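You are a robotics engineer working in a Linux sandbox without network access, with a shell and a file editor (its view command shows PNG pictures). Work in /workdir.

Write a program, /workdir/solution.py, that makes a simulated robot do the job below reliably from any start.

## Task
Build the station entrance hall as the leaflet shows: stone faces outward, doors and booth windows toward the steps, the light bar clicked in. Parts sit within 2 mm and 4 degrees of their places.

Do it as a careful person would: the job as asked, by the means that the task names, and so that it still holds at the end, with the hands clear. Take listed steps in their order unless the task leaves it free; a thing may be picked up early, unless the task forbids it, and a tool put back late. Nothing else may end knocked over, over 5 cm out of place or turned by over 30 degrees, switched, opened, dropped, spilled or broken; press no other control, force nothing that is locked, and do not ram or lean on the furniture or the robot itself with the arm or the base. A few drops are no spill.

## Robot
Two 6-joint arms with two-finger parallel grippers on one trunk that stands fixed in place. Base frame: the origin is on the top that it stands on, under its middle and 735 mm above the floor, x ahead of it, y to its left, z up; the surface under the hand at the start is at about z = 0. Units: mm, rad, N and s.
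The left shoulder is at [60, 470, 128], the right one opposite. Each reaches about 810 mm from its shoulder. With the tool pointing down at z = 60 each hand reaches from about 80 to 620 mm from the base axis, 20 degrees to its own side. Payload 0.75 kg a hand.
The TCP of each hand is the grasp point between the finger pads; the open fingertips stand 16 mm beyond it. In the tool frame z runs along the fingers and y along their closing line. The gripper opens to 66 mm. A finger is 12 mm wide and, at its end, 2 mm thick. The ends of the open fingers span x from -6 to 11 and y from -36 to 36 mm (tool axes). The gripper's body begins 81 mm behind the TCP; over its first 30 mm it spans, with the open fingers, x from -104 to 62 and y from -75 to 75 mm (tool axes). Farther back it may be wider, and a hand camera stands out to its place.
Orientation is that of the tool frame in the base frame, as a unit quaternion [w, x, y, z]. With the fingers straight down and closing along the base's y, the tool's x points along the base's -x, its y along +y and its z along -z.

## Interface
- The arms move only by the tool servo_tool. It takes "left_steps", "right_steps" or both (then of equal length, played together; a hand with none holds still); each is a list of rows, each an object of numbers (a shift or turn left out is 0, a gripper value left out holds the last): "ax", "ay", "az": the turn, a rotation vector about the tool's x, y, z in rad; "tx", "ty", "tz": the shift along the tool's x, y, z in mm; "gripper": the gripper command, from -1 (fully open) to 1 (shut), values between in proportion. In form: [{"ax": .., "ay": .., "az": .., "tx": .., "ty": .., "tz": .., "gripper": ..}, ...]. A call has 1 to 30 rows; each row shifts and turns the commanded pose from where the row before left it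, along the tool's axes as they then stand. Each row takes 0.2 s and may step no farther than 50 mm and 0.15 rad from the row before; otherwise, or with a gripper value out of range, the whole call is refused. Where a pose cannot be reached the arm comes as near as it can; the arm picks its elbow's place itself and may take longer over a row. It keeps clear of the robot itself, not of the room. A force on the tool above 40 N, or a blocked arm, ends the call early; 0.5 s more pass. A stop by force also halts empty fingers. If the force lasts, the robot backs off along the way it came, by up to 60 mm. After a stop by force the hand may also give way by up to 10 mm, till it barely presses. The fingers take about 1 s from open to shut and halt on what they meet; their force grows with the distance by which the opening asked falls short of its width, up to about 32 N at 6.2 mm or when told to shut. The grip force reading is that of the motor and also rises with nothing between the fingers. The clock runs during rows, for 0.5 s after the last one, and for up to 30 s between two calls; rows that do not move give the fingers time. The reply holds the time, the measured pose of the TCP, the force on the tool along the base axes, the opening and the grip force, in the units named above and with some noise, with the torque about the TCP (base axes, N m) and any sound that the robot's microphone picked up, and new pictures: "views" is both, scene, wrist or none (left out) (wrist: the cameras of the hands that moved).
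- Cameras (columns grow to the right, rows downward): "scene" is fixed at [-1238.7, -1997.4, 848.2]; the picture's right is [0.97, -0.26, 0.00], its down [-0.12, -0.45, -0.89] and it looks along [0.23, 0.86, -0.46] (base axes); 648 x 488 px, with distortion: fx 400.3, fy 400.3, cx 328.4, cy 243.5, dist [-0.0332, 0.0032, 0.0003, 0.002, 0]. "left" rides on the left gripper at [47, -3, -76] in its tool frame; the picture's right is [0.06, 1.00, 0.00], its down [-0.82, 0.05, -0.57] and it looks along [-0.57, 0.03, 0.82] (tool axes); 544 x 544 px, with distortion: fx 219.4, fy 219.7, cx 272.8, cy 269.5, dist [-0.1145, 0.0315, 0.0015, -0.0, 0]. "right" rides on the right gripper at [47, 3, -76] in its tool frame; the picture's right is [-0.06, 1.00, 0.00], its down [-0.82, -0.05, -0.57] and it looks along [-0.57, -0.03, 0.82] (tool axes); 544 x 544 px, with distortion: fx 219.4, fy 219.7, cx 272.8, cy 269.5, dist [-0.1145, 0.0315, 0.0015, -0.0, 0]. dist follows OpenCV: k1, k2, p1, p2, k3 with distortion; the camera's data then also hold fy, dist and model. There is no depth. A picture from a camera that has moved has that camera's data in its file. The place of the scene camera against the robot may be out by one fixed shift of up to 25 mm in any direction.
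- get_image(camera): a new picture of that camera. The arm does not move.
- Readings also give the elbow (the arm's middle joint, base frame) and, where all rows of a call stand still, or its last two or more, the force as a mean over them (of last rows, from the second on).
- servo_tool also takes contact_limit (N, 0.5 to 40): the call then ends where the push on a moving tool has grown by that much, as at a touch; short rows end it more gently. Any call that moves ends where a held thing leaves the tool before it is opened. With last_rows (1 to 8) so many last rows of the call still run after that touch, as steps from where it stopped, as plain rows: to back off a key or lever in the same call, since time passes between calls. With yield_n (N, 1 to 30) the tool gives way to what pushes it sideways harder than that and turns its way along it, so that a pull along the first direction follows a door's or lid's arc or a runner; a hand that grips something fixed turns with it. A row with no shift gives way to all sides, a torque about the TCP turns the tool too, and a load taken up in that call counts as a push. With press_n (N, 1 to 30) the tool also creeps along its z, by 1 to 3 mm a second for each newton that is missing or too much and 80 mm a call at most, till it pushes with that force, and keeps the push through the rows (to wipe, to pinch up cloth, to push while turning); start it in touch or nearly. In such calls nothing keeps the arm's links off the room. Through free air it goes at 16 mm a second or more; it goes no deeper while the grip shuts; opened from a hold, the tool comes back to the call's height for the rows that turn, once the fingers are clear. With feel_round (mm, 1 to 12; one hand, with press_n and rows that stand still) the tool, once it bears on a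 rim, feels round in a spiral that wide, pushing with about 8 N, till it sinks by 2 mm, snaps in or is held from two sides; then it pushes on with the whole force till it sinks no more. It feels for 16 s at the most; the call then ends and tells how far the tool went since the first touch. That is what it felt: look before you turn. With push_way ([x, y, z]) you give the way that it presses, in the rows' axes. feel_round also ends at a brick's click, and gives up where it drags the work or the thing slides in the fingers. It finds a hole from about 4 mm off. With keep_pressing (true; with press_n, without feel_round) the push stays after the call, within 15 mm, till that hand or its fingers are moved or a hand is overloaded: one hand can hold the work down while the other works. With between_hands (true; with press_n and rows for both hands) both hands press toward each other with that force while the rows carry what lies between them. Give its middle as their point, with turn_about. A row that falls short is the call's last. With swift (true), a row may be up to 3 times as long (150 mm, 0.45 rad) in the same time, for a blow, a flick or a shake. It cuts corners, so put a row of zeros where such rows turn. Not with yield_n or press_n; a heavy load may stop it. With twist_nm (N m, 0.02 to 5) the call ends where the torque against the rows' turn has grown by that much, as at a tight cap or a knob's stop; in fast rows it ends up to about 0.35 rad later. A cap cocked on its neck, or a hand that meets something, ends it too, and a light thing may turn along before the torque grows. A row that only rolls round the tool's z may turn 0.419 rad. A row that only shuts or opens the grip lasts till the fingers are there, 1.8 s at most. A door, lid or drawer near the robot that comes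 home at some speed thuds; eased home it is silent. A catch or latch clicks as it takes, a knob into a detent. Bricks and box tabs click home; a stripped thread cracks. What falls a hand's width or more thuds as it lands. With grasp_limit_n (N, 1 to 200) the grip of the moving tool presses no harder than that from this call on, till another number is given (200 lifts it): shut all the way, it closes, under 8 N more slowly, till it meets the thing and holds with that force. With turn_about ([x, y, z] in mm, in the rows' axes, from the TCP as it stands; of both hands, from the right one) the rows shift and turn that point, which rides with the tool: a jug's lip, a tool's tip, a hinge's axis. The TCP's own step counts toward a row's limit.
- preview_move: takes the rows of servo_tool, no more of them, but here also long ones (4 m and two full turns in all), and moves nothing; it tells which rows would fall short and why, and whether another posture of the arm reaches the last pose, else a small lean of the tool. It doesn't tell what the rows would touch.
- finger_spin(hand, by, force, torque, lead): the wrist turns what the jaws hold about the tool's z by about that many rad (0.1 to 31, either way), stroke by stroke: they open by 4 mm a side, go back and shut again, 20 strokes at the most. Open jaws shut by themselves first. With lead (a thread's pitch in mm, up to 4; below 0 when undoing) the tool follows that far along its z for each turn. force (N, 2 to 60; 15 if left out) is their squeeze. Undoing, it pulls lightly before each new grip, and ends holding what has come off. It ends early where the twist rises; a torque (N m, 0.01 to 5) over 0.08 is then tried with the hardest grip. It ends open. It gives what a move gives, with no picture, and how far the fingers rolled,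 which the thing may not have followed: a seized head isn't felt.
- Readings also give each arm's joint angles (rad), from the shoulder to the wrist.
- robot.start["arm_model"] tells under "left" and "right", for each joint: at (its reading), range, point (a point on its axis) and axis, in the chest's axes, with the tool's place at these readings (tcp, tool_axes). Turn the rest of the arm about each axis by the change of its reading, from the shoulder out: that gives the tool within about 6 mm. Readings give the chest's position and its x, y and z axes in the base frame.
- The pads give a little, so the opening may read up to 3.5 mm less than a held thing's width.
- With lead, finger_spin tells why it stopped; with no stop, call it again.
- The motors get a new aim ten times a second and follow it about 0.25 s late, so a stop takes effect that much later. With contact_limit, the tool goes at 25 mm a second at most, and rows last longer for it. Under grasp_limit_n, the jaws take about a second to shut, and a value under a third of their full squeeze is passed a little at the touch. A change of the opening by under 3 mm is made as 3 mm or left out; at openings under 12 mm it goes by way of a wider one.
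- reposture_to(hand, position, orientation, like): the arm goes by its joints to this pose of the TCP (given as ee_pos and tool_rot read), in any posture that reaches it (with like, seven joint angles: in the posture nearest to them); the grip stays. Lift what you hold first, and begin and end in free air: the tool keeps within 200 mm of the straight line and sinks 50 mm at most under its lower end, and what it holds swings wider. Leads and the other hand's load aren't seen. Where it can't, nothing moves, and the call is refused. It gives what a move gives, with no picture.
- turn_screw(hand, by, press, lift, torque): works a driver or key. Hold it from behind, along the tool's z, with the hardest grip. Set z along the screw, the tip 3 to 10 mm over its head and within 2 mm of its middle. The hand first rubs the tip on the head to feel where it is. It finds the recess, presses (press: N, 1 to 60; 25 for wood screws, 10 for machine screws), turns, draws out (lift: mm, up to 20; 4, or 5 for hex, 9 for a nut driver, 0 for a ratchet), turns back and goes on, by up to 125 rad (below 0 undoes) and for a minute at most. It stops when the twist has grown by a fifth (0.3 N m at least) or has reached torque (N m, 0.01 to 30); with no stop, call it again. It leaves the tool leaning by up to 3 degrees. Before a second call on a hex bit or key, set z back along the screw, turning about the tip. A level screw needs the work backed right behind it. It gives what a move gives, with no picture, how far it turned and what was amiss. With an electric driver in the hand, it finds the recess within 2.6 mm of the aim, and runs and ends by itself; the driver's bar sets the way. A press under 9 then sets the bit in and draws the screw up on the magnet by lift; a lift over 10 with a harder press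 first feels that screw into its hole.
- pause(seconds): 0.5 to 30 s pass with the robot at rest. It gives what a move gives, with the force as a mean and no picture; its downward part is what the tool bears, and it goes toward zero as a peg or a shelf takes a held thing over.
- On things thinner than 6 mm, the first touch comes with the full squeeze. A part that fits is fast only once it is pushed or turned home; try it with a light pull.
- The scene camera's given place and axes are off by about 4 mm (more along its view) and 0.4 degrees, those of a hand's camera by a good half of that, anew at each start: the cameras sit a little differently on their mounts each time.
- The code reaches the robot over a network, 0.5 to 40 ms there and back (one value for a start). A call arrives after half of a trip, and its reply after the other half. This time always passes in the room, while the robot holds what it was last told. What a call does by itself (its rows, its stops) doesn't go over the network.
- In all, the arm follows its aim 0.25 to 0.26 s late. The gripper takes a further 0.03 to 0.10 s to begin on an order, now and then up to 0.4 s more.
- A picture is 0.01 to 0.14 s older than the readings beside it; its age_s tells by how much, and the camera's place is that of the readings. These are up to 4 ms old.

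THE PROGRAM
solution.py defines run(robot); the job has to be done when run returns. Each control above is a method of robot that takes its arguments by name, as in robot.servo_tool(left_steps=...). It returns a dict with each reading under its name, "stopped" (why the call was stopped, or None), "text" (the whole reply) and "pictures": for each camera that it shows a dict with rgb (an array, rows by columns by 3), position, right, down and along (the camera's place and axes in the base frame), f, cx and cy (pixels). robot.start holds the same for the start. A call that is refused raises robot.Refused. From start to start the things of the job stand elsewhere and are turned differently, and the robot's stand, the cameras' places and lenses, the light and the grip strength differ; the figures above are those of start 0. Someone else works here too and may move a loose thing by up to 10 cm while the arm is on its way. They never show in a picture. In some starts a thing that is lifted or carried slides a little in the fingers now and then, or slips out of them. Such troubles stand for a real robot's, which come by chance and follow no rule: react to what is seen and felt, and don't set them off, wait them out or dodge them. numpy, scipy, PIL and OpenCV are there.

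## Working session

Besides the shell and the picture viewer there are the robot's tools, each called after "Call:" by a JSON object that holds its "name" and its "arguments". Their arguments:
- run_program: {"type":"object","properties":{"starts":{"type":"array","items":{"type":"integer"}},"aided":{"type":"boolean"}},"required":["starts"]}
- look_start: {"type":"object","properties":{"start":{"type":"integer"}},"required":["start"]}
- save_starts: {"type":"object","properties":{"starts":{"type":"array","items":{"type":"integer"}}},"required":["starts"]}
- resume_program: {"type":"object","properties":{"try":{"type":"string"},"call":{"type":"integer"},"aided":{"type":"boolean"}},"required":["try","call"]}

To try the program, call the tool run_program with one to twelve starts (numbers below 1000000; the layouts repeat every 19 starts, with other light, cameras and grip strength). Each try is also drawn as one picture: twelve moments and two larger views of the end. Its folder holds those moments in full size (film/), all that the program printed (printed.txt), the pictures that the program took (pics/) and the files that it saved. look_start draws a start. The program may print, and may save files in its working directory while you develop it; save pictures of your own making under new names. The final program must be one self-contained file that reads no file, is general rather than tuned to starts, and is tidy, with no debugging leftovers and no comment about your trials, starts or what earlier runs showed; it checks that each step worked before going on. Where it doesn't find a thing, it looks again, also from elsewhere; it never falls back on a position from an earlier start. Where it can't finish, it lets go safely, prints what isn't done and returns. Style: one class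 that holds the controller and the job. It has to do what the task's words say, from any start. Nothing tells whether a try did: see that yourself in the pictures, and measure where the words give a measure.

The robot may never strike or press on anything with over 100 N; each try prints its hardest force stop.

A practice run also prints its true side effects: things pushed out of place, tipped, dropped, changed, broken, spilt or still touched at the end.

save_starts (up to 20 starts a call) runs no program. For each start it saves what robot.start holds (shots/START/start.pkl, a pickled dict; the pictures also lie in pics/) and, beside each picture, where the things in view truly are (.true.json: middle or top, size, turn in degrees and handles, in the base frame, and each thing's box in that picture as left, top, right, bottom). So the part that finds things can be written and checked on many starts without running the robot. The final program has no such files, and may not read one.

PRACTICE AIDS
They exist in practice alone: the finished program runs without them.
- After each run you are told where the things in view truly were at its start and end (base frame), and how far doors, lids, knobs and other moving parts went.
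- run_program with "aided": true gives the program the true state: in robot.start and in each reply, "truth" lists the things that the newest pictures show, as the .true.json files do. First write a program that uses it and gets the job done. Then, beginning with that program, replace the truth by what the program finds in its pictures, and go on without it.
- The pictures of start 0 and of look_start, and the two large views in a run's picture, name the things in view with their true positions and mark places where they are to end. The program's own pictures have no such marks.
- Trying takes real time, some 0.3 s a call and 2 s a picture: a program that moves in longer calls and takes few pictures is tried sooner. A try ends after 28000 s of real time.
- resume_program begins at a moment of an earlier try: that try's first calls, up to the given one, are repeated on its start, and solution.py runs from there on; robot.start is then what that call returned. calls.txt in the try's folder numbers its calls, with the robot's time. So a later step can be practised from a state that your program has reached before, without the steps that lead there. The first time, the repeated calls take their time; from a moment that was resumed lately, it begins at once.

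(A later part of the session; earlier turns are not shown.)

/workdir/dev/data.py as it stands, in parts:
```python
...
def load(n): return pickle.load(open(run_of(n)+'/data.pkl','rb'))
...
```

```bash
cd /workdir && cat src/j_job.py; cat dev/harness.py
```

```text
    # ---- the job

    def pending(self):
        return [step for step in STEPS if all(thing.done is not step for thing in self.things)]

    def step_for(self, form):
        return next(step for step in self.pending() if step.form is form)

    def scene_at(self, form):
        """The other parts as they will stand when the turn of this shape has come."""
        index = [step is self.step_for(form) for step in STEPS].index(True)
        return ([body(step.form, self.plate.T @ site_of(step), done=step) for step in STEPS[:index]]
                + [thing for thing in self.things if any(thing.shape is step.form for step in STEPS[index + 1:])])

    def recover(self):
        """After a trouble: puts down what is still held, and takes both hands out of the way."""
        for arm in self.arms:
            if arm.held is not None and arm.held.done:
                self.release(arm)
            if arm.held is not None and arm.opening < 0.55 * arm.width:
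                arm.held.T, arm.held = self.grounded(arm.held.shape, arm.held.T[None])[0], None
            if arm.held is None and arm.opening < 40:
                self.grip(arm, arm.opening + 2 * FINGER_GAP + 3)
            if self.room(arm, [arm.q])[0] < 10:
                T = self.tool(arm)
                aside = inward(arm.name, T) * -8 * (nearness(T[:3, 3], SHOULDER[arm.name]) < 230)
                self.glide(arm, shifted(T, Z * 25 + aside), 8)
        for arm in self.arms:
            if arm.held is not None:
                self.park(self.other(arm))
                grip = Record(hold=arm.hold, opening=arm.grip.opening)
                places = (T for rest in RESTS for T in self.spare_places(arm.held, rest)
                          if self.access(arm, arm.held, T, grip) < EASY)
                for T in islice(places, 1):
                    self.set_down(arm, T)
        self.park(self.left)

    def fetch(self, thing, early=False):
        """Takes up a part and returns its place; or sets it down on a spare one, as always if early, and returns None."""
        form = thing.shape
        self.park(self.left)
        goals = turns_of(form, self.plate.T @ site_of(self.step_for(form)))
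        for arm, grip, T, final in islice(self.plans(thing, goals, self.scene_at(form) if early else None), 200):
            if self.grasp(arm, thing, grip):
                self.lift(arm)
                if not final:
                    self.set_down(arm, T)
                return T if final else None
        if not early:
            self.unblock(thing)
        raise Trouble(f'no grip was found for the {form.name}')

    def unblock(self, thing):
        """Sets aside the loose part that is most in the way of a grip on the thing."""
        near = []
        for other in self.things:
            distance = nearness(carry(thing.T, thing.shape.middle), cloud([other]))
            if other is not thing and not other.done and distance < 110:
                frees = self.handy(thing, thing.T, [third for third in self.things if third is not other])
                near.append((distance - 110 * frees, other))
        for _, other in sorted(near, key=lambda pair: pair[0])[:1]:
            found = other if other.racked else self.inspect(other)
            if found is not None:
                found.racked = False
                self.fetch(found, early=True)

    def make_way(self, form):
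        """Brings out a part of the upper storeys if the walls would shut it in."""
        if any(thing.shape is form and not self.handy(thing, thing.T, self.scene_at(form)) and self.handy(thing, thing.T)
               for thing in self.things):
            self.fetch(self.loose(form), early=True)

    def install(self, step):
        """Sets in the part for a step; False if it has only been brought nearer."""
        base = next(thing for thing in [self.plate] + self.things if thing.shape is step.base)
        place = self.fetch(self.loose(step.form))
        if place is not None:
            self.seat(step, base, place)
        return place is not None

    def straighten(self):
        """Checks that the upper storeys stand over the plate; if not, leads them back by the turret and returns False."""
        views = [self.look(arm, self.plate.T[:3, 3] + Z * 80, (300, 340, 390), bearing * DEG, (40, 55))
                 for arm, bearing in ((self.left, -65), (self.right, 20))]
        self.sights([view for view in views if view is not None], False)
        storeys = [next(thing for thing in self.things if thing.shape is form) for form in (FRAME, ROOF, TURRET)]
        if all(nearness(thing.T[:3, 3], thing.place[:3, 3]) < 1.2 for thing in storeys):
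            return True
        arm, turret = self.right, storeys[-1]
        grips = [(grip.cost + self.access(arm, turret, turret.T, grip), grip) for grip in grips_of(TURRET) if grip.cost < 1.5]
        for cost, grip in sorted(grips, key=lambda pair: pair[0]):
            if cost < np.inf and self.grasp(arm, turret, grip):
                arms = self.watch(turret.T)
                self.gauge_held(arm, arms, True)
                self.centre(arm, arms)
                self.release(arm)
                break
        return False

    def persist(self, tries, task, *args):
        """Repeats a task while it runs into trouble or returns False, clearing up before each try."""
        for _ in range(tries):
            try:
                self.recover()
                if task(*args) is not False:
                    return True
            except (Trouble, self.robot.Refused) as trouble:
                print(f'Setback: {trouble}.')
        return False

    def build(self):
        if self.persist(3, self.set_up):
            for step in STEPS * 2:
                if site_of(step)[2, 3] > 0:
                    self.persist(1, self.make_way, step.form)
            if all(self.persist(10, self.install, step) for step in STEPS) and not self.persist(4, self.straighten):
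                print('Not done: the upper storeys stand off the middle of the plate.')
        self.persist(3, self.park, self.right)
        for step in self.pending():
            print(f'Not done: the {step.form.name} is not in its place.')


def run(robot):
    Builder(robot).build()
"""logging, overlays, truth comparison and checkpoints around src/*"""
import glob,pickle,sys,time,os,io,traceback,resource
os.environ.setdefault('OMP_NUM_THREADS','1'); os.environ.setdefault('OPENBLAS_NUM_THREADS','1')
SRC=os.environ.get('SRC','/workdir/src')
_code=''.join(open(f).read() for f in sorted(glob.glob(SRC+'/[a-y]_*.py')))
_name='/workdir/tmp/all.py'
if os.path.basename(os.getcwd()).count('_start'):
    _name=os.path.abspath('all.py')
open(_name,'w').write(_code)
exec(compile(_code,_name,'exec'))
cv2.setNumThreads(1)
np.set_printoptions(precision=2,suppress=True,linewidth=170)
def d6(x): return np.r_[x[:3],np.degrees(x[3:])].round(2)
def s6(x): return '[%.1f %.1f %.1f | %.1f %.1f %.1f]'%tuple(d6(x))
def overlay(view,lines,s=3,pad=25,box=None):
    L=[l for l in lines if l.view is view or l.view.image is view.image]
    U=[project(view.lens,carry(inverse(l.view.T)@l.thing.T,l.points)) for l in L]
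    if box is None:
        A=np.vstack(U) if U else np.array([[0,0],[544,544]]); box=np.clip(np.r_[A.min(0)-pad,A.max(0)+pad],0,544)
    x0,y0,x1,y1=[int(v) for v in box]
    if x1-x0<8 or y1-y0<8: x0,y0,x1,y1,s=0,0,544,544,1
    s=max(1,min(s,800//max(x1-x0,y1-y0)))
    im=cv2.resize(np.ascontiguousarray(view.image[y0:y1,x0:x1,::-1]).astype(np.uint8),None,fx=s,fy=s,interpolation=cv2.INTER_CUBIC)
    for l,u in zip(L,U):
        for p,w in zip(((u-[x0,y0]+.5)*s-.5).round().astype(int),l.weight):
            cv2.circle(im,(int(p[0]),int(p[1])),1 if s>2 else 0,(0,255,0) if w>.4 else (0,0,255),-1)
    return np.ascontiguousarray(im[::-1,::-1])
NAMES={'bench':'double bench','booth':'ticket booth','side wall':'short side wall','roof':'gabled roof','turret':'clock turret'}
def _shapes():
    out={}
    for k,v in list(globals().items()):
        if k.isupper():
            if isinstance(v,Record) and hasattr(v,'planes'): out[k]=v
            elif isinstance(v,list):
                for i,w in enumerate(v):
                    if isinstance(w,Record): out['%s.%d'%(k,i)]=w
    return out
SHAPES=_shapes(); IDS={}
for k,v in SHAPES.items(): IDS.setdefault(id(v),k)
class Pk(pickle.Pickler):
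    def persistent_id(s,o): return IDS.get(id(o)) if isinstance(o,Record) else None
class Upk(pickle.Unpickler):
    def persistent_load(s,k): return SHAPES[k]
def save(o,f):
    with open(f,'wb') as h: Pk(h).dump(o)
def restore(f): return Upk(open(f,'rb')).load()
def note(r): return ' / '.join(x for x in r['text'].split('\n') if not x.startswith(('left_','right_','clock','chest','truth','right joints','left joints','left:','right:')))[:300]
LIMITS=dict(wall=600,troubles=3)
class Proxy:
    def __init__(s,robot,n=0): s.robot=robot; s.n=n; s.start=robot.start; s.Refused=robot.Refused; s.t0=time.time(); s.log=[]; s.clock=robot.start.get('clock',0); s.last=[]
    def __getattr__(s,k):
        f=getattr(s.robot,k)
        def call(**kw):
            s.n+=1
            if time.time()-s.t0>LIMITS['wall']: raise KeyboardInterrupt('wall limit')
            try: r=f(**kw)
            except s.robot.Refused as e: print('  REFUSED',k,str(e)[:200]); raise
            s.clock=r.get('clock',s.clock)
            if r.get('truth'): s.last=r['truth']
            s.log.append((s.n,k,{a:(b if not a.endswith('steps') else len(b)) for a,b in kw.items()},{a:b for a,b in r.items() if a!='pictures'}))
            if k=='servo_tool':
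                t=note(r)
                if r['stopped'] or 'heard' in t or 'click' in t or 'thud' in t or 'sound' in t or 'out of reach' in t: print('   #%d STOP/NOTE'%s.n,r['stopped'],'|',t)
            return r
        return call
_fit=fit; LAST=[]
def fit(views,things,others):
    lines=_fit(views,things,others); LAST[:]=[views,things,lines]; return lines
class Dev(Builder):
    verbose=1
    def __init__(s,robot,resume=None):
        os.makedirs('o',exist_ok=True); s.t0=time.time(); s.verbose=1
        if resume:
            s.robot=Proxy(robot,resume[1]); s.reply=robot.start; vars(s).update(restore('/workdir/runs/%s/ck_%d.pkl'%resume))
            for t in s.things: t.racked=getattr(t,'racked',t.shape.high[2]>90 and not t.done)
        else: super().__init__(Proxy(robot))
    def say(s,*a): print('#%d %.0fs c%.0f'%(s.robot.n,s.robot.clock,time.process_time()),*a)
    def checkpoint(s):
        st={k:v for k,v in vars(s).items() if k not in('robot','reply','views','t0','verbose')}; st['views']=[]
        save(st,'ck_%d.pkl'%s.robot.n)
    def true_plate(s):
        n=int(os.getcwd().split('start')[-1])%19
        return upright(352,-200-100*(n in(13,14,15)),21,-90*DEG)
    def versus(s,thing):
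        T=s.true_plate()@inverse(s.plate.T)@thing.T; form=thing.shape; c=carry(T,form.middle)
        C=[t for t in s.robot.last if t['name']==NAMES.get(form.name,form.name)]; tilt=np.degrees(np.arccos(np.clip(T[2,2],-1,1)))
        at='at (%.1f %.1f %.1f) yaw %.1f tilt %.1f'%(*c,heading(T)/DEG,tilt)
        if not C: return at
        t=min(C,key=lambda t:np.linalg.norm(t['centre']-c)); m=360/form.turns if form is not DOME else 1e-3; dy=(heading(T)/DEG-t['yaw']+m/2)%m-m/2
        bad=np.linalg.norm(c-t['centre'])>4 or (abs(dy)>6 and t['tilt']<40) or abs(tilt-t['tilt'])>8
        return at+' truth %s %.0f %d'%(np.array(t['centre']),t['yaw'],t['tilt'])+' BAD'*bool(bad)
    def pics(s,tag,thing):
        views,things,lines=LAST
        for v in views:
            u=project(v.lens,carry(inverse(v.T)@thing.T,thing.shape.box)); b=np.clip(np.r_[u.min(0)-40,u.max(0)+40],0,544)
            cv2.imwrite('o/%04d_%s_%s.jpg'%(s.robot.n,tag,v.arm.name[0]),overlay(v,lines,3,box=b),[1,90])
    def dump(s,tag,thing,views):
        os.makedirs('g',exist_ok=True); W=s.plate.T@inverse(s.true_plate()); c=carry(inverse(W)@thing.T,thing.shape.middle)
        C=[t for t in s.robot.last if t['name']==NAMES.get(thing.shape.name,thing.shape.name)]; t=min(C,key=lambda t:np.linalg.norm(t['centre']-c)) if C else None
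        save(dict(name=thing.shape.name,T=thing.T,W=W,truth=t,held=thing is s.right.held,goal=getattr(s,'goal',None),others=[body(b.shape,b.T) for b in s.scenery+s.things if b is not thing],
             views=[Record(T=v.T,lens=v.lens,screens=v.screens,hand=v.arm.name,jpg=cv2.imencode('.jpg',v.image.astype(np.uint8),[1,97,cv2.IMWRITE_JPEG_SAMPLING_FACTOR,cv2.IMWRITE_JPEG_SAMPLING_FACTOR_444])[1]) for v in views]),'g/%04d_%s_%s.pkl'%(s.robot.n,tag,thing.shape.name.replace(' ','')))
    def set_up(s):
        super().set_up(); s.say('set up; missing',[f.name for f in s.missing()])
        for t in s.things: print('    %-13s merit %.2f share %.2f'%(t.shape.name,t.merit,t.share),s.versus(t))
        sd=np.sqrt(np.diag(s.doubt))
        for a in s.arms: print('   ',a.name,'joints',np.degrees(s.errors[a.slot][:6]),'base',s6(s.errors[a.slot][12:18]),'eye',s6(s.errors[a.slot][18:]),'sd',s6(sd[a.slot][18:]))
    def register(s,v):
        n=len(s.fixes); super().register(v)
        if s.verbose>2: s.say('register',v.arm.name,len(s.fixes)>n,'share %.2f n %d'%(v.share,v.count),s6(offset(v.T,v.prior)))
    def persist(s,tries,task,*args):
        n=getattr(task,'__name__','')
        if n=='install': s.checkpoint(); s.say('=== step',[t is args[0] for t in STEPS].index(True),args[0].form.name)
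        elif n=='straighten': s.checkpoint(); s.say('=== step 98 final')
        elif n=='make_way' and args[0] is FRAME: s.say('=== step 99 way')
        return super().persist(min(tries,LIMITS['troubles']),task,*args)
    def straighten(s):
        s.final=1; r=super().straighten(); s.final=0; return r
    def inspect(s,thing):
        f=super().inspect(thing); s.say('inspect',thing.shape.name,'NONE' if f is None else 'merit %.2f share %.2f '%(f.merit,f.share)+s.versus(f)); return f
    def refine(s,views,thing,info):
        T=thing.T; super().refine(views,thing,info)
        if getattr(s,'taking',0): s.say('  refine share %.2f n %d'%(thing.share,thing.count),s6(offset(thing.T,T))); s.pics('take',thing); s.dump('take',thing,views)
    def grasp(s,arm,thing,grip):
        G=thing.T@inverse(grip.hold); s.say('take',arm.name,thing.shape.name,'point',grip.point,'axis',grip.axis,'cost %.1f'%grip.cost,'tool z',G[:3,2],'x',G[:3,0]); s.taking=1
        try: ok=super().grasp(arm,thing,grip)
        finally: s.taking=0
        s.say('  taken' if ok else '  no way','opening %.1f'%arm.opening, s6(offset(arm.hold,grip.hold)) if ok else ''); return ok
    def sights(s,views,learn=True):
        P=[v.T for v in views]; V=super().sights(views,learn); s.cams=' '.join('%.1f/%.2f'%(np.linalg.norm(v.T[:3,3]-p[:3,3]),v.share) for v,p in zip(V,P))
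        low=sorted((t.share,t.count,t.shape.name[:6]) for t in s.things if t.done and t.count>15)
        if low: s.cams+=' low %.2f/%d/%s'%low[0]
        if getattr(s,'final',0) and not s.right.held:
            s.dump('final',s.things[-1],V)
            for t in s.things:
                if t.done and t.place[2,3]>50: s.say('   ',t.shape.name,'share %.2f n %d'%(t.share,t.count),s6(offset(t.T,t.place)))
        return V
    def gauge(s,thing,views,close,wide):
        T=thing.T; V=super().gauge(thing,views,close,wide); tries,q=s.trials; del s.trials; best=[t for t in tries if t.views is V][0]
        s.say('  gauge n %d'%best.count,' '.join('%s%.2f/%.1f(%.1f)'%('*'*(t is best),t.share,g,np.abs(carry(t.T,thing.shape.box)-carry(T,thing.shape.box)).max()) for t,g in zip(tries,q)),'change',s6(offset(thing.T,T)),'cams',s.cams)
        print('          ',s.versus(thing),*(['goal',s6(offset(thing.T,s.goal))] if getattr(s,'goal',None) is not None else []))
        LAST[:]=[V,[best],best.lines]; thing.shape is BOOTH and print('    front vote %.1f'%marks(V,thing)[0]); s.pics('gauge',thing); s.dump('gauge',thing,views); return V
    def seat(s,step,base,place):
        s.goal=place; s.checkpoint()
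        try: return super().seat(step,base,place)
        finally: s.goal=None
    def bring(s,arm,T,step=10,**o):
        r=super().bring(arm,T,step,**o)
        if getattr(s,'goal',None) is not None: s.say('  bring to %.1f ->'%(T[2,3]-s.goal[2,3]),s6(offset(arm.held.T,s.goal)),'F',arm.force)
        return r
    def press(s,arm,forces):
        n=len(s.robot.log); T=s.tool(arm); r=super().press(arm,forces); P=[np.array(x[3]['right_ee_pos'])-s.robot.log[n-1][3]['right_ee_pos'] for x in s.robot.log[n:]]
        s.say('  press',r,' '.join('(%.1f %.1f %.1f)F%.0f'%(*p,x[3]['right_contact_force'][2]) for p,x in zip(P,s.robot.log[n:]))); return r
    def watch(s,T):
        r=super().watch(T); s.say('  watch from',(s.blank(s.left,s.left.q).T[:3,3]-T[:3,3]).round(),len(r)); return r
    def set_down(s,arm,T):
        s.say('set down at',T[:3,3].round(),'up',T[2,:3].round(1)); return super().set_down(arm,T)
def main(robot,job,cls=None,resume=None):
    out=sys.stdout; sys.stdout=open('log.txt','w',buffering=1); b=None
    try:
        b=(cls or Dev)(robot,resume); job(b)
    except BaseException: traceback.print_exc(file=sys.stdout); print(traceback.format_exc().strip().split('\n')[-1][:150],file=out)
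    finally:
        if b is not None:
            b.say('END wall %.0f rss %d MB'%(time.time()-b.t0,resource.getrusage(0).ru_maxrss/1024)); pickle.dump(b.robot.log,open('calls.pkl','wb'))
        sys.stdout=out
```

```bash
cd /workdir && for d in runs/031_* runs/032_*; do echo $d $(grep END $d/log.txt | tail -1) $(ls $d/pics 2>/dev/null | grep -c png); done; diff -rq tmp/src_c10 src; cat tmp/sum.py; cat tmp/st.sh; cat tmp/when.py; cat tmp/off.py; cat tmp/r.sh
```

```text
runs/031_start1 #176 354s c106 END wall 559 rss 290 MB 47
runs/031_start10 #968 1404s c360 END wall 2317 rss 314 MB 280
runs/031_start12 #1052 1629s c445 END wall 2683 rss 401 MB 295
runs/031_start14 #941 1468s c380 END wall 2375 rss 397 MB 272
runs/031_start16 #725 1136s c262 END wall 1712 rss 361 MB 194
runs/031_start17 #1067 1503s c385 END wall 2427 rss 291 MB 276
runs/031_start2 #885 1351s c337 END wall 2234 rss 280 MB 253
runs/031_start3 #1156 1426s c419 END wall 2340 rss 379 MB 239
runs/031_start8 #964 1422s c358 END wall 2336 rss 404 MB 273
runs/031_start9 #845 1270s c304 END wall 2009 rss 279 MB 243
runs/032_start1 #904 2148s c1182 END wall 3495 rss 306 MB 262
runs/032_start11 #1276 1752s c419 END wall 3056 rss 411 MB 377
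runs/032_start13 #966 1804s c763 END wall 2955 rss 327 MB 267
runs/032_start15 #562 948s c272 END wall 1612 rss 326 MB 155
runs/032_start16 #776 1276s c419 END wall 2228 rss 319 MB 217
runs/032_start18 #90 161s c53 END wall 300 rss 262 MB 26
runs/032_start3 #1293 1675s c555 END wall 2911 rss 389 MB 276
runs/032_start4 #953 1838s c700 END wall 2922 rss 326 MB 273
runs/032_start5 #422 681s c160 END wall 1175 rss 319 MB 115
runs/032_start7 #797 1343s c397 END wall 2317 rss 315 MB 228
Files tmp/src_c10/c_parts.py and src/c_parts.py differ
Files tmp/src_c10/c_steps.py and src/c_steps.py differ
Files tmp/src_c10/e_control.py and src/e_control.py differ
Files tmp/src_c10/g_find.py and src/g_find.py differ
Files tmp/src_c10/h_survey.py and src/h_survey.py differ
Files tmp/src_c10/i_handle.py and src/i_handle.py differ
Files tmp/src_c10/j_job.py and src/j_job.py differ
"""sum.py RUN: one line per step"""
import sys,re,glob
for f in sorted(glob.glob('runs/%s*/log.txt'%sys.argv[1])):
    T=open(f).read(); parts=re.split(r'(?m)^(?=#\d+ \S+ \S+ === step)',T); print('==',f.split('/')[1],re.findall(r'(?m)^.*(?:END.*|set up.*)$',T))
    out=[]
    for p in parts:
        m=re.match(r'#(\d+) \S+ \S+ === step (\d+) (.*)',p)
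        if not m: continue
        pecks=len(re.findall(r'bring to [0-9.]+ ->.*\n(?=.*bring to (?:1\.[58]|2\.8|3\.[14]|8\.1|[7-9]\.\d|14\.3) )',p)); g=re.findall(r'gauge n \d+ .*?\*([0-9.]+)/\S+?\(([0-9.]+)\)',p)
        out.append('%s:%s#%s t%d g%d s%.2f m%.0f'%(m[2],m[3].split()[0][:4],m[1],p.count('taken'),len(g),min([float(a) for a,_ in g]+[1]),max([float(b) for _,b in g]+[0]))+' BAD'*('BAD' in p)
          +''.join('\n      !'+x[:130] for x in re.findall(r'(?m)(?:Trying again: |Setback: |Not done: |STOP/NOTE|REFUSED|^\w*(?:Error|Interrupt|Trouble))(.*)',p)))
    print(' | '.join(out))
#!/bin/bash
# st.sh RUN STEP : log of one step
bash tmp/lg.sh $1 1 99999 | awk -v s="=== step $2 " 'index($0,"=== step"){p=index($0,s)} p' | sed 's/^#\([0-9]*\) [0-9]*s/\1/'
"""when.py RUN name : calls at which the truth of named things changes"""
import pickle,glob,sys,numpy as np
L=pickle.load(open(glob.glob('runs/%s*/calls.pkl'%sys.argv[1])[0],'rb')); seen={}
for n,k,kw,r in L:
    for t in r.get('truth') or []:
        if any(w in t['name'] for w in sys.argv[2:]):
            key=(t['name'],tuple(np.round(np.array(t['centre'])/4).astype(int)),int(t['tilt']/3))
            if key not in seen: seen[key]=n; print(n,t['name'],t['centre'],t['yaw'],t['tilt'])
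import sys; sys.path[:0]=['dev','tmp']
from harness import *
def state(run,call):
    b=Builder.__new__(Builder); vars(b).update(restore('runs/%s/ck_%d.pkl'%(run,call))); return b
def who(b,arm,q,op=None):
    bodies=b.limbs(arm,q,arm.opening if op is None else op); bodies+=[body(arm.held.shape,bodies[0].T@arm.hold)] if arm.held else []
    return sorted((round(float(clearance(cloud([x])[None],[o])[0]),1),i,IDS.get(id(o.shape))) for i,x in enumerate(bodies) for o in b.obstacles(arm))[:3]
class Tape:
    """pictures and readings of a finished run"""
    def __init__(s,run):
        s.run=run; s.L=pickle.load(open('runs/%s/calls.pkl'%run,'rb')); s.shots=[n for n,k,_,_ in s.L if k=='get_image']
        s.files=[f for f in sorted(glob.glob('runs/%s/pics/*.png'%run),key=lambda f:int(os.path.basename(f).split('_')[0])) if not os.path.basename(f).startswith('000')]
    def between(s,a,z): return [n for n in s.shots if a<n<=z]
    def goto(s,b,call):
        b.read([r for n,k,_,r in s.L if n<=call and 'right_joint angles' in r][-1])
    def view(s,b,call,register=True):
        s.goto(b,call); f=s.files[s.shots.index(call)]; arm=b.right if 'right' in f else b.left
        v=b.blank(arm,arm.q); v.image=cv2.imread(f)[...,::-1].copy()
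        if register: b.register(v)
        return v
    def truth(s,call,name): return [t for n,k,_,r in s.L if n==call for t in r.get('truth') or [] if name in t['name']]
def wire(v,things,s=3,pad=30):
    U=[project(v.lens,carry(inverse(v.T)@t.T,t.shape.points)) for t in things]; A=np.vstack(U); x0,y0,x1,y1=np.clip(np.r_[A.min(0)-pad,A.max(0)+pad],0,544).astype(int)
    s=min(s,700/max(x1-x0,y1-y0)); im=cv2.resize(np.ascontiguousarray(v.image[y0:y1,x0:x1,::-1]).astype(np.uint8),None,fx=s,fy=s,interpolation=cv2.INTER_CUBIC)
    for u,c in zip(U,((0,0,255),(255,0,0),(0,160,0))):
        for p in ((u-[x0,y0]+.5)*s).astype(int): cv2.circle(im,tuple(map(int,p)),0,c,-1)
    return im[::-1,::-1]
def strip(ims,out='tmp/m.png'):
    h=max(i.shape[0] for i in ims); cv2.imwrite(out,np.hstack([np.pad(i,((0,h-i.shape[0]),(0,4),(0,0))) for i in ims]))
#!/bin/bash
cd /workdir; f=$1; shift; python -c "
import sys; sys.path[:0]=['dev','tmp']; sys.argv=sys.argv[0:]; exec(open('tmp/$f.py').read())" "$@"
```

```bash
cd /workdir && grep -n "^#11[0-9][0-9] \|^#12[0-2][0-9] \|#1[12][0-9][0-9] STOP" runs/032_start11/log.txt | cut -c1-210 | sed -n 1,75p
```

```text
716:#1100 1458s c359   taken opening 26.2 [-0.7 0.0 0.5 | -0.0 0.0 -0.0]
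717:#1102 1459s c360   gauge n 79 *0.70/3.0(1.6) 0.68/3.0(1.8) 0.24/3.3(13.4) change [0.0 -0.5 1.4 | -0.6 -0.1 0.3] cams 0.8/0.55
719:#1106 1470s c361   watch from [-84. 202.  74.] 2
720:#1108 1470s c363   gauge n 111 *0.74/1.3(2.2) 0.75/1.3(2.4) 0.73/1.3(2.6) change [-0.8 -0.1 2.0 | -0.2 0.7 0.3] cams 0.8/0.89 0.3/0.78 low 0.79/148/ceilin
722:#1109 1474s c363   bring to 11.5 -> [-1.0 -2.8 13.0 | 0.1 -0.3 0.2] F [0.4 0.2 1.1]
723:#1110 1475s c363   bring to 9.5 -> [-0.6 0.4 10.6 | 0.5 -0.3 -0.4] F [-1.8 -2.4 -1.2]
724:#1112 1475s c367   gauge n 109 *0.69/1.2(0.2) 0.69/1.2(0.2) 0.65/1.2(0.7) change [0.0 -0.1 0.1 | -0.2 -0.0 0.4] cams 0.8/0.87 0.4/0.77 low 0.78/180/ceilin
726:#1113 1480s c367   bring to 4.0 -> [-0.3 0.1 4.8 | 0.3 -0.2 0.2] F [0.8 0.9 4.2]
727:#1114 1480s c367   bring to 8.5 -> [-1.4 -0.7 7.9 | -0.0 0.6 0.0] F [-2.2 -2.5 -1. ]
728:#1115 1481s c367   bring to 4.0 -> [3.7 -0.5 6.2 | 0.3 -0.7 -0.1] F [1.1 0.8 8.2]
729:#1116 1482s c367   bring to 8.5 -> [-0.1 -1.0 7.5 | 0.1 0.1 -0.2] F [-2.8 -1.6 -1.7]
730:#1117 1483s c367   bring to 9.5 -> [0.3 0.2 9.2 | 0.2 0.1 0.1] F [-3.3 -2.3 -1.1]
731:#1119 1483s c370   gauge n 109 *0.69/1.2(0.3) 0.70/1.2(0.3) 0.68/1.2(0.4) change [0.1 -0.2 0.1 | -0.4 -0.0 0.3] cams 0.9/0.86 0.3/0.75 low 0.78/165/ceilin
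733:#1120 1487s c370   bring to 3.8 -> [0.1 1.1 6.2 | 0.8 -0.5 -0.4] F [2.3 4.1 2.2]
734:#1121 1488s c370   bring to 8.3 -> [-1.3 -0.3 8.2 | 0.3 0.0 -0.5] F [-2.6 -2.3 -1.3]
735:#1122 1489s c370   bring to 3.8 -> [0.9 -0.8 4.7 | 0.0 -0.2 0.3] F [-1.3  1.   2.8]
736:#1123 1490s c370   bring to 2.1 -> [0.3 -1.2 1.9 | 0.3 -0.2 -0.1] F [3.3 3.3 1. ]
737:#1124 1490s c370   bring to -0.2 -> [-0.5 -0.8 0.3 | 0.3 0.2 -0.1] F [-1.8 -1.3  3. ]
738:#1126 1493s c370   press False (0.1 0.0 -0.1)F8 (0.3 -0.1 0.0)F-0
739:#1128 1493s c374   gauge n 98 *0.75/1.4(0.4) 0.75/1.3(0.4) 0.74/1.3(0.6) change [-0.3 -0.1 0.2 | -0.2 0.5 0.4] cams 0.8/0.85 0.3/0.76 low 0.80/177/ceilin
741:#1133 1499s c376   gauge n 113 *0.79/1.2(0.6) 0.79/1.2(0.7) 0.62/1.3(3.2) change [-0.1 0.0 0.5 | -0.1 0.3 0.1] cams 0.8/0.87 0.3/0.78 low 0.82/159/ceilin
743:#1133 1499s c376 === step 17 dome
744:#1141 1515s c379 inspect dome merit 0.78 share 0.66 at (449.6 -331.0 23.7) yaw 13.0 tilt 0.0 truth [ 449. -331.   24.] 57 0
745:#1141 1515s c381 take right dome point [0 0 8] axis [ 0.87 -0.5  -0.  ] cost 0.4 tool z [ 0.11  0.32 -0.94] x [0.3  0.89 0.34]
746:#1145 1526s c381   refine share 0.71 n 17 [0.4 0.3 0.3 | 0.0 0.0 -0.0]
747:#1147 1528s c381   refine share 0.47 n 18 [0.0 -0.5 0.2 | 0.0 0.0 0.0]
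748:#1149 1530s c381   taken opening 22.7 [0.3 -0.0 -0.4 | 0.0 -0.1 -0.0]
749:#1151 1531s c382   gauge n 11 *0.62/2.3(1.3) 0.57/2.3(2.6) 0.25/2.9(26.0) 0.19/2.9(26.9) change [0.2 0.0 1.2 | -0.3 0.1 0.0] cams 0.6/0.68 low 0.63/46/side w
751:#1157 1553s c383   watch from [-83. 203.  73.] 2
752:#1159 1553s c385   gauge n 14 *0.70/3.3(1.5) 0.75/3.2(2.4) 0.68/3.5(3.6) change [0.2 -0.0 1.4 | 0.0 -0.3 -0.0] cams 0.7/0.91 0.5/0.75 low 0.77/63/turret
754:#1160 1556s c385   bring to 12.6 -> [-0.8 1.8 9.4 | -0.3 0.1 0.1] F [-0.3  0.6  2.4]
755:#1161 1557s c385   bring to 10.9 -> [1.2 -1.5 11.2 | 0.3 0.0 0.1] F [2.6 3.3 1.4]
756:#1163 1557s c387   gauge n 14 *0.68/3.3(0.7) 0.72/3.3(1.1) 0.62/3.7(4.0) change [0.1 0.0 0.5 | -0.1 -0.7 -0.0] cams 0.8/0.91 0.5/0.76 low 0.76/63/turret
758:#1164 1561s c387   bring to 5.2 -> [0.5 -0.6 3.7 | 0.0 0.1 -0.0] F [-0.5 -0.6  1.1]
759:#1165 1562s c387   bring to 0.1 -> [3.9 -1.2 1.3 | 0.1 -0.7 -0.1] F [0.6 1.6 5.9]
760:#1167 1564s c387   press False (-1.0 -0.2 -0.1)F10 (-1.1 -0.1 0.0)F4
761:#1169 1564s c390   gauge n 14 *0.63/3.3(0.5) 0.65/3.5(0.9) 0.60/3.6(4.4) change [0.1 0.0 0.2 | -0.0 -0.9 -0.0] cams 1.3/0.89 0.7/0.74 low 0.70/61/turret
763:#1174 1570s c392   gauge n 27 *0.80/3.4(0.6) 0.81/3.4(1.8) 0.80/3.5(3.5) change [-0.6 0.4 0.3 | -0.1 0.0 0.0] cams 0.9/0.90 0.4/0.76 low 0.76/70/turret
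765:#1174 1570s c392 === step 98 final
766:#1188 1602s c396     ceiling frame share 0.72 n 184 [0.4 -0.2 0.0 | -0.3 -0.3 -0.0]
767:#1188 1602s c396     light bar share 0.00 n 0 [0.0 0.0 0.0 | -0.0 0.0 -0.0]
768:#1188 1602s c396     roof share 0.86 n 252 [1.7 -0.5 -0.3 | -0.1 -0.1 0.0]
769:#1188 1602s c396     turret share 0.76 n 76 [1.2 -0.5 0.4 | 0.0 0.0 0.1]
770:#1188 1602s c396     dome share 0.82 n 19 [1.5 -0.5 0.2 | -0.0 0.0 -0.0]
771:#1188 1602s c396 take right turret point [ 0  0 30] axis [-0. -1. -0.] cost 0.0 tool z [-0.  0. -1.] x [ 1.   -0.03 -0.  ]
772:#1192 1612s c396   refine share 0.82 n 37 [0.9 -0.5 0.1 | -0.0 -0.0 -0.2]
773:#1194 1613s c396   refine share 0.76 n 42 [0.0 -0.5 -0.0 | 0.0 0.0 -0.2]
774:#1197 1616s c396   taken opening 25.8 [1.4 -0.0 -0.7 | 0.0 0.5 -0.0]
775:#1199 1621s c396   watch from [-89. 204.  74.] 2
776:#1201 1621s c399   gauge n 64 *0.72/-0.3(1.4) 0.72/-0.3(1.7) 0.36/0.3(11.3) change [-0.6 0.5 0.9 | 0.6 1.8 0.2] cams 1.2/0.83 0.3/0.76 low 0.28/18/dome
778:#1204 1625s c402   gauge n 61 *0.74/-0.3(0.5) 0.71/-0.3(0.7) 0.36/0.3(8.6) change [0.0 0.4 0.1 | 0.5 0.2 0.2] cams 1.3/0.86 0.5/0.73 low 0.52/21/dome
780:#1207 1629s c405   gauge n 60 *0.74/-0.3(0.5) 0.72/-0.3(0.7) 0.39/0.4(10.8) change [0.0 0.4 -0.1 | 0.5 -0.0 0.2] cams 1.1/0.87 0.6/0.77 low 0.50/20/dome
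782:#1210 1632s c407   gauge n 62 *0.72/-0.4(0.5) 0.70/-0.4(0.7) 0.39/0.1(9.6) change [0.0 0.4 0.0 | 0.5 -0.0 0.2] cams 1.1/0.86 0.6/0.76 low 0.48/20/dome
784:   #1213 STOP/NOTE None | heard: thud
785:   #1214 STOP/NOTE None | heard: thud
786:#1227 1667s c411     ceiling frame share 0.73 n 190 [0.4 -0.1 0.1 | -0.3 -0.4 -0.1]
787:#1227 1667s c411     light bar share 0.00 n 0 [0.0 0.0 0.0 | -0.0 0.0 -0.0]
788:#1227 1667s c411     roof share 0.87 n 257 [2.2 0.3 -0.3 | -0.0 -0.1 -0.0]
789:#1227 1667s c411     turret share 0.32 n 76 [1.4 -1.3 -0.1 | -0.0 0.0 0.1]
790:#1227 1667s c411     dome share 0.28 n 22 [0.6 1.9 0.1 | -0.0 0.0 0.0]
791:#1227 1667s c411 take right turret point [ 0  0 30] axis [-1. -0. -0.] cost 0.0 tool z [-0. -0. -1.] x [-0.03 -1.    0.  ]
```

```bash
cd /workdir && cat > tmp/calls.py <<'E'
"""calls.py RUN a b names..."""
import pickle,glob,sys,numpy as np
L=pickle.load(open(glob.glob('runs/%s/calls.pkl'%sys.argv[1])[0],'rb')); a,b=int(sys.argv[2]),int(sys.argv[3])
for n,k,kw,r in L:
    if a<=n<=b:
        h='left' if any('left' in str(x) for x in kw.items()) else 'right'
        s='%d %s %s'%(n,k[:5],' '.join('%s=%s'%(x[:5],y) for x,y in kw.items()))
        if h+'_ee_pos' in r: s+=' p%s w%.1f F%s'%(np.round(r[h+'_ee_pos'],1).tolist(),r[h+'_grip_width'],np.round(r[h+'_contact_force']).astype(int).tolist())
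        for t in r.get('truth') or []:
            if any(w in t['name'] for w in sys.argv[4:]): s+=' |%s %s y%s t%s'%(t['name'][-6:],[float(x) for x in t['centre']],t['yaw'],t['tilt'])
        print(s)
E
python tmp/calls.py 032_start11 1126 1134 turret roof frame | cut -c1-230; python tmp/calls.py 032_start11 1163 1214 turret roof dome| grep -v "^.... previ" | cut -c1-250
```

```text
1126 servo right=2 p[349.5, -204.6, 208.7] w26.1 F[0, 1, 0] | frame [353.0, -202.0, 127.0] y-90.0 t0 |d roof [353.0, -202.0, 155.0] y90.0 t0 |turret [352.0, -202.0, 193.0] y90.0 t1
1127 get_i camer=right | frame [353.0, -202.0, 127.0] y-90.0 t0 |d roof [353.0, -202.0, 155.0] y90.0 t0 |turret [352.0, -202.0, 193.0] y90.0 t1
1128 get_i camer=left | frame [353.0, -202.0, 127.0] y-90.0 t0 |d roof [353.0, -202.0, 155.0] y90.0 t0 |turret [352.0, -202.0, 193.0] y90.0 t1
1129 servo right=1 p[349.6, -204.5, 208.9] w26.1 F[-1, -1, 0] | frame [353.0, -202.0, 127.0] y-90.0 t0 |d roof [353.0, -202.0, 155.0] y90.0 t0 |turret [352.0, -202.0, 193.0] y90.0 t1
1130 servo right=1 p[349.7, -204.6, 208.9] w40.2 F[0, 0, -1] | frame [353.0, -202.0, 127.0] y-90.0 t0 |d roof [353.0, -202.0, 155.0] y90.0 t0 |turret [353.0, -198.0, 196.0] y90.0 t11
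1131 servo right=4 p[349.1, -204.1, 239.9] w40.2 F[0, -1, -1] | frame [353.0, -202.0, 127.0] y-90.0 t0 |d roof [353.0, -202.0, 155.0] y90.0 t0 |turret [353.0, -202.0, 193.0] y90.0 t0
1132 get_i camer=right | frame [353.0, -202.0, 127.0] y-90.0 t0 |d roof [353.0, -202.0, 155.0] y90.0 t0 |turret [353.0, -202.0, 193.0] y90.0 t0
1133 get_i camer=left | frame [353.0, -202.0, 127.0] y-90.0 t0 |d roof [353.0, -202.0, 155.0] y90.0 t0 |turret [353.0, -202.0, 193.0] y90.0 t0
1134 previ left_=20 | frame [353.0, -202.0, 127.0] y-90.0 t0 |d roof [353.0, -202.0, 155.0] y90.0 t0 |turret [353.0, -202.0, 193.0] y90.0 t0
1163 get_i camer=left |d roof [353.0, -202.0, 155.0] y90.0 t0 |turret [353.0, -202.0, 193.0] y90.0 t0 |dome [354.0, -203.0, 233.0] y0.0 t0
1164 servo right=2 p[344.1, -206.5, 224.7] w22.7 F[0, -1, 1] |d roof [353.0, -202.0, 155.0] y90.0 t0 |turret [353.0, -202.0, 193.0] y90.0 t0 |dome [353.0, -202.0, 225.0] y0.0 t1
1165 servo right=2 p[347.5, -207.0, 222.0] w22.7 F[1, 2, 6] |d roof [356.0, -202.0, 155.0] y90.0 t0 |turret [356.0, -202.0, 193.0] y90.0 t0 |dome [356.0, -202.0, 223.0] y0.0 t0
1166 servo right=3 p[346.5, -207.2, 221.9] w22.7 F[-1, 0, 10] |d roof [355.0, -202.0, 155.0] y90.0 t0 |turret [355.0, -202.0, 193.0] y90.0 t1 |dome [355.0, -202.0, 223.0] y0.0 t1
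1167 servo right=2 p[346.4, -207.1, 222.0] w22.7 F[1, 2, 4] |d roof [355.0, -202.0, 155.0] y90.0 t0 |turret [355.0, -202.0, 193.0] y90.0 t1 |dome [355.0, -202.0, 223.0] y0.0 t1
1168 get_i camer=right |d roof [355.0, -202.0, 155.0] y90.0 t0 |turret [355.0, -202.0, 193.0] y90.0 t1 |dome [355.0, -202.0, 223.0] y0.0 t1
1169 get_i camer=left |d roof [355.0, -202.0, 155.0] y90.0 t0 |turret [355.0, -202.0, 193.0] y90.0 t1 |dome [355.0, -202.0, 223.0] y0.0 t1
1170 servo right=1 p[346.3, -207.2, 222.0] w22.7 F[0, 1, 0] |d roof [354.0, -202.0, 155.0] y90.0 t0 |turret [355.0, -202.0, 193.0] y90.0 t1 |dome [355.0, -202.0, 223.0] y0.0 t1
1171 servo right=1 p[347.0, -206.8, 221.7] w35.7 F[0, 2, 2] |d roof [353.0, -202.0, 155.0] y90.0 t0 |turret [354.0, -202.0, 193.0] y90.0 t0 |dome [354.0, -202.0, 223.0] y0.0 t0
1172 servo right=4 p[346.1, -206.8, 251.6] w35.7 F[0, 1, -2] |d roof [353.0, -202.0, 155.0] y90.0 t0 |turret [354.0, -202.0, 193.0] y90.0 t0 |dome [354.0, -202.0, 223.0] y0.0 t0
1173 get_i camer=right |d roof [353.0, -202.0, 155.0] y90.0 t0 |turret [354.0, -202.0, 193.0] y90.0 t0 |dome [354.0, -202.0, 223.0] y0.0 t0
1174 get_i camer=left |d roof [353.0, -202.0, 155.0] y90.0 t0 |turret [354.0, -202.0, 193.0] y90.0 t0 |dome [354.0, -202.0, 223.0] y0.0 t0
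1175 servo right=1 p[346.1, -207.2, 252.8] w50.7 F[-1, 0, -2] |d roof [353.0, -202.0, 155.0] y90.0 t0 |turret [354.0, -202.0, 193.0] y90.0 t0 |dome [354.0, -202.0, 223.0] y0.0 t0
1177 servo left_=20 p[251.6, 388.4, 252.1] w65.9 F[2, -1, 1] |d roof [353.0, -202.0, 155.0] y90.0 t0 |turret [354.0, -202.0, 193.0] y90.0 t0 |dome [354.0, -202.0, 223.0] y0.0 t0
1179 servo right=30 p[310.0, -388.8, 265.0] w50.7 F[3, 0, 1] |d roof [353.0, -202.0, 155.0] y90.0 t0 |turret [354.0, -202.0, 193.0] y90.0 t0 |dome [354.0, -202.0, 223.0] y0.0 t0
1180 servo right=13 p[295.0, -438.3, 261.0] w50.7 F[2, 1, 1] |d roof [353.0, -202.0, 155.0] y90.0 t0 |turret [354.0, -202.0, 193.0] y90.0 t0 |dome [354.0, -202.0, 223.0] y0.0 t0
1182 servo left_=22 p[298.4, -76.1, 257.0] w65.9 F[-1, 4, -2] |d roof [353.0, -202.0, 155.0] y90.0 t0 |turret [354.0, -202.0, 193.0] y90.0 t0 |dome [354.0, -202.0, 223.0] y0.0 t0
1183 get_i camer=left |d roof [353.0, -202.0, 155.0] y90.0 t0 |turret [354.0, -202.0, 193.0] y90.0 t0 |dome [354.0, -202.0, 223.0] y0.0 t0
1185 servo left_=21 p[249.6, 387.1, 255.1] w65.9 F[2, -1, 2] |d roof [353.0, -202.0, 155.0] y90.0 t0 |turret [354.0, -202.0, 193.0] y90.0 t0 |dome [354.0, -202.0, 223.0] y0.0 t0
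1187 servo right=15 p[225.3, -261.1, 271.6] w50.7 F[2, 2, 2] |d roof [353.0, -202.0, 155.0] y90.0 t0 |turret [354.0, -202.0, 193.0] y90.0 t0 |dome [354.0, -202.0, 223.0] y0.0 t0
1188 get_i camer=right |d roof [353.0, -202.0, 155.0] y90.0 t0 |turret [354.0, -202.0, 193.0] y90.0 t0 |dome [354.0, -202.0, 223.0] y0.0 t0
1189 servo right=1 p[224.8, -260.8, 271.5] w39.7 F[1, 1, 1] |d roof [353.0, -202.0, 155.0] y90.0 t0 |turret [354.0, -202.0, 193.0] y90.0 t0 |dome [354.0, -202.0, 223.0] y0.0 t0
1191 servo right=30 p[348.4, -202.7, 250.9] w39.7 F[-4, -2, -3] |d roof [353.0, -202.0, 155.0] y90.0 t0 |turret [354.0, -202.0, 193.0] y90.0 t0 |dome [354.0, -202.0, 223.0] y0.0 t0
1192 get_i camer=right |d roof [353.0, -202.0, 155.0] y90.0 t0 |turret [354.0, -202.0, 193.0] y90.0 t0 |dome [354.0, -202.0, 223.0] y0.0 t0
1193 servo right=4 p[349.0, -203.1, 222.9] w39.7 F[3, 4, 1] |d roof [353.0, -202.0, 155.0] y90.0 t0 |turret [354.0, -202.0, 193.0] y90.0 t0 |dome [354.0, -202.0, 223.0] y0.0 t0
1194 get_i camer=right |d roof [353.0, -202.0, 155.0] y90.0 t0 |turret [354.0, -202.0, 193.0] y90.0 t0 |dome [354.0, -202.0, 223.0] y0.0 t0
1195 servo right=3 p[350.5, -204.6, 211.1] w39.7 F[4, 3, 1] |d roof [353.0, -202.0, 155.0] y90.0 t0 |turret [354.0, -202.0, 193.0] y90.0 t0 |dome [354.0, -202.0, 223.0] y0.0 t0
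1196 servo right=2 p[348.1, -205.4, 211.4] w39.7 F[2, 1, 0] |d roof [353.0, -202.0, 155.0] y90.0 t0 |turret [354.0, -202.0, 193.0] y90.0 t0 |dome [354.0, -202.0, 223.0] y0.0 t0
1197 servo right=1 p[347.8, -204.5, 211.5] w25.8 F[3, 2, 0] |d roof [353.0, -202.0, 155.0] y90.0 t0 |turret [353.0, -203.0, 194.0] y90.0 t3 |dome [353.0, -204.0, 223.0] y0.0 t3
1199 servo left_=20 p[301.2, -82.5, 249.1] w65.9 F[-2, 4, 0] |d roof [353.0, -202.0, 155.0] y90.0 t0 |turret [353.0, -203.0, 194.0] y90.0 t3 |dome [353.0, -204.0, 224.0] y0.0 t3
1200 get_i camer=right |d roof [353.0, -202.0, 155.0] y90.0 t0 |turret [353.0, -203.0, 194.0] y90.0 t3 |dome [353.0, -204.0, 224.0] y0.0 t3
1201 get_i camer=left |d roof [353.0, -202.0, 155.0] y90.0 t0 |turret [353.0, -203.0, 194.0] y90.0 t3 |dome [353.0, -204.0, 224.0] y0.0 t3
1202 servo right=2 p[348.0, -204.0, 211.3] w25.8 F[4, 3, 1] |d roof [355.0, -202.0, 155.0] y90.0 t0 |turret [354.0, -202.0, 194.0] y90.0 t3 |dome [353.0, -203.0, 224.0] y0.0 t3
1203 get_i camer=right |d roof [355.0, -202.0, 155.0] y90.0 t0 |turret [354.0, -202.0, 194.0] y90.0 t3 |dome [353.0, -203.0, 224.0] y0.0 t3
1204 get_i camer=left |d roof [355.0, -202.0, 155.0] y90.0 t0 |turret [354.0, -202.0, 194.0] y90.0 t3 |dome [353.0, -203.0, 224.0] y0.0 t3
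1205 servo right=2 p[346.9, -203.5, 211.2] w25.8 F[4, 2, 1] |d roof [354.0, -201.0, 155.0] y90.0 t0 |turret [354.0, -201.0, 194.0] y90.0 t3 |dome [353.0, -203.0, 224.0] y0.0 t3
1206 get_i camer=right |d roof [354.0, -201.0, 155.0] y90.0 t0 |turret [354.0, -201.0, 194.0] y90.0 t3 |dome [353.0, -203.0, 224.0] y0.0 t3
1207 get_i camer=left |d roof [354.0, -201.0, 155.0] y90.0 t0 |turret [354.0, -201.0, 194.0] y90.0 t3 |dome [353.0, -203.0, 224.0] y0.0 t3
1208 servo right=2 p[346.4, -203.5, 211.0] w25.8 F[4, 3, 1] |d roof [354.0, -201.0, 155.0] y90.0 t0 |turret [353.0, -201.0, 194.0] y90.0 t3 |dome [352.0, -203.0, 224.0] y0.0 t3
1209 get_i camer=right |d roof [354.0, -201.0, 155.0] y90.0 t0 |turret [353.0, -201.0, 194.0] y90.0 t3 |dome [352.0, -203.0, 224.0] y0.0 t3
1210 get_i camer=left |d roof [354.0, -201.0, 155.0] y90.0 t0 |turret [353.0, -201.0, 194.0] y90.0 t3 |dome [352.0, -203.0, 224.0] y0.0 t3
1211 servo right=1 p[346.1, -203.6, 211.1] w25.8 F[1, 0, 0] |d roof [354.0, -201.0, 155.0] y90.0 t0 |turret [353.0, -201.0, 194.0] y90.0 t3 |dome [352.0, -203.0, 224.0] y0.0 t3
1212 servo right=1 p[346.2, -203.7, 211.1] w39.8 F[1, 0, -1] |d roof [354.0, -201.0, 155.0] y90.0 t0 |turret [354.0, -197.0, 195.0] y90.0 t9 |dome [353.0, -193.0, 225.0] y0.0 t9
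1213 servo right=4 p[345.2, -203.5, 239.6] w39.8 F[-3, -2, -2] |d roof [354.0, -201.0, 155.0] y90.0 t0 |turret [307.0, -284.0, 162.0] y98.0 t149 |dome [234.0, -359.0, 19.0] y-52.0 t110
1214 servo right=1 p[344.8, -203.8, 241.4] w54.7 F[-3, -2, -2] |d roof [354.0, -201.0, 155.0] y90.0 t0 |turret [338.0, -370.0, 22.0] y-67.0 t87 |dome [181.0, -453.0, 11.0] y-48.0 t95
```

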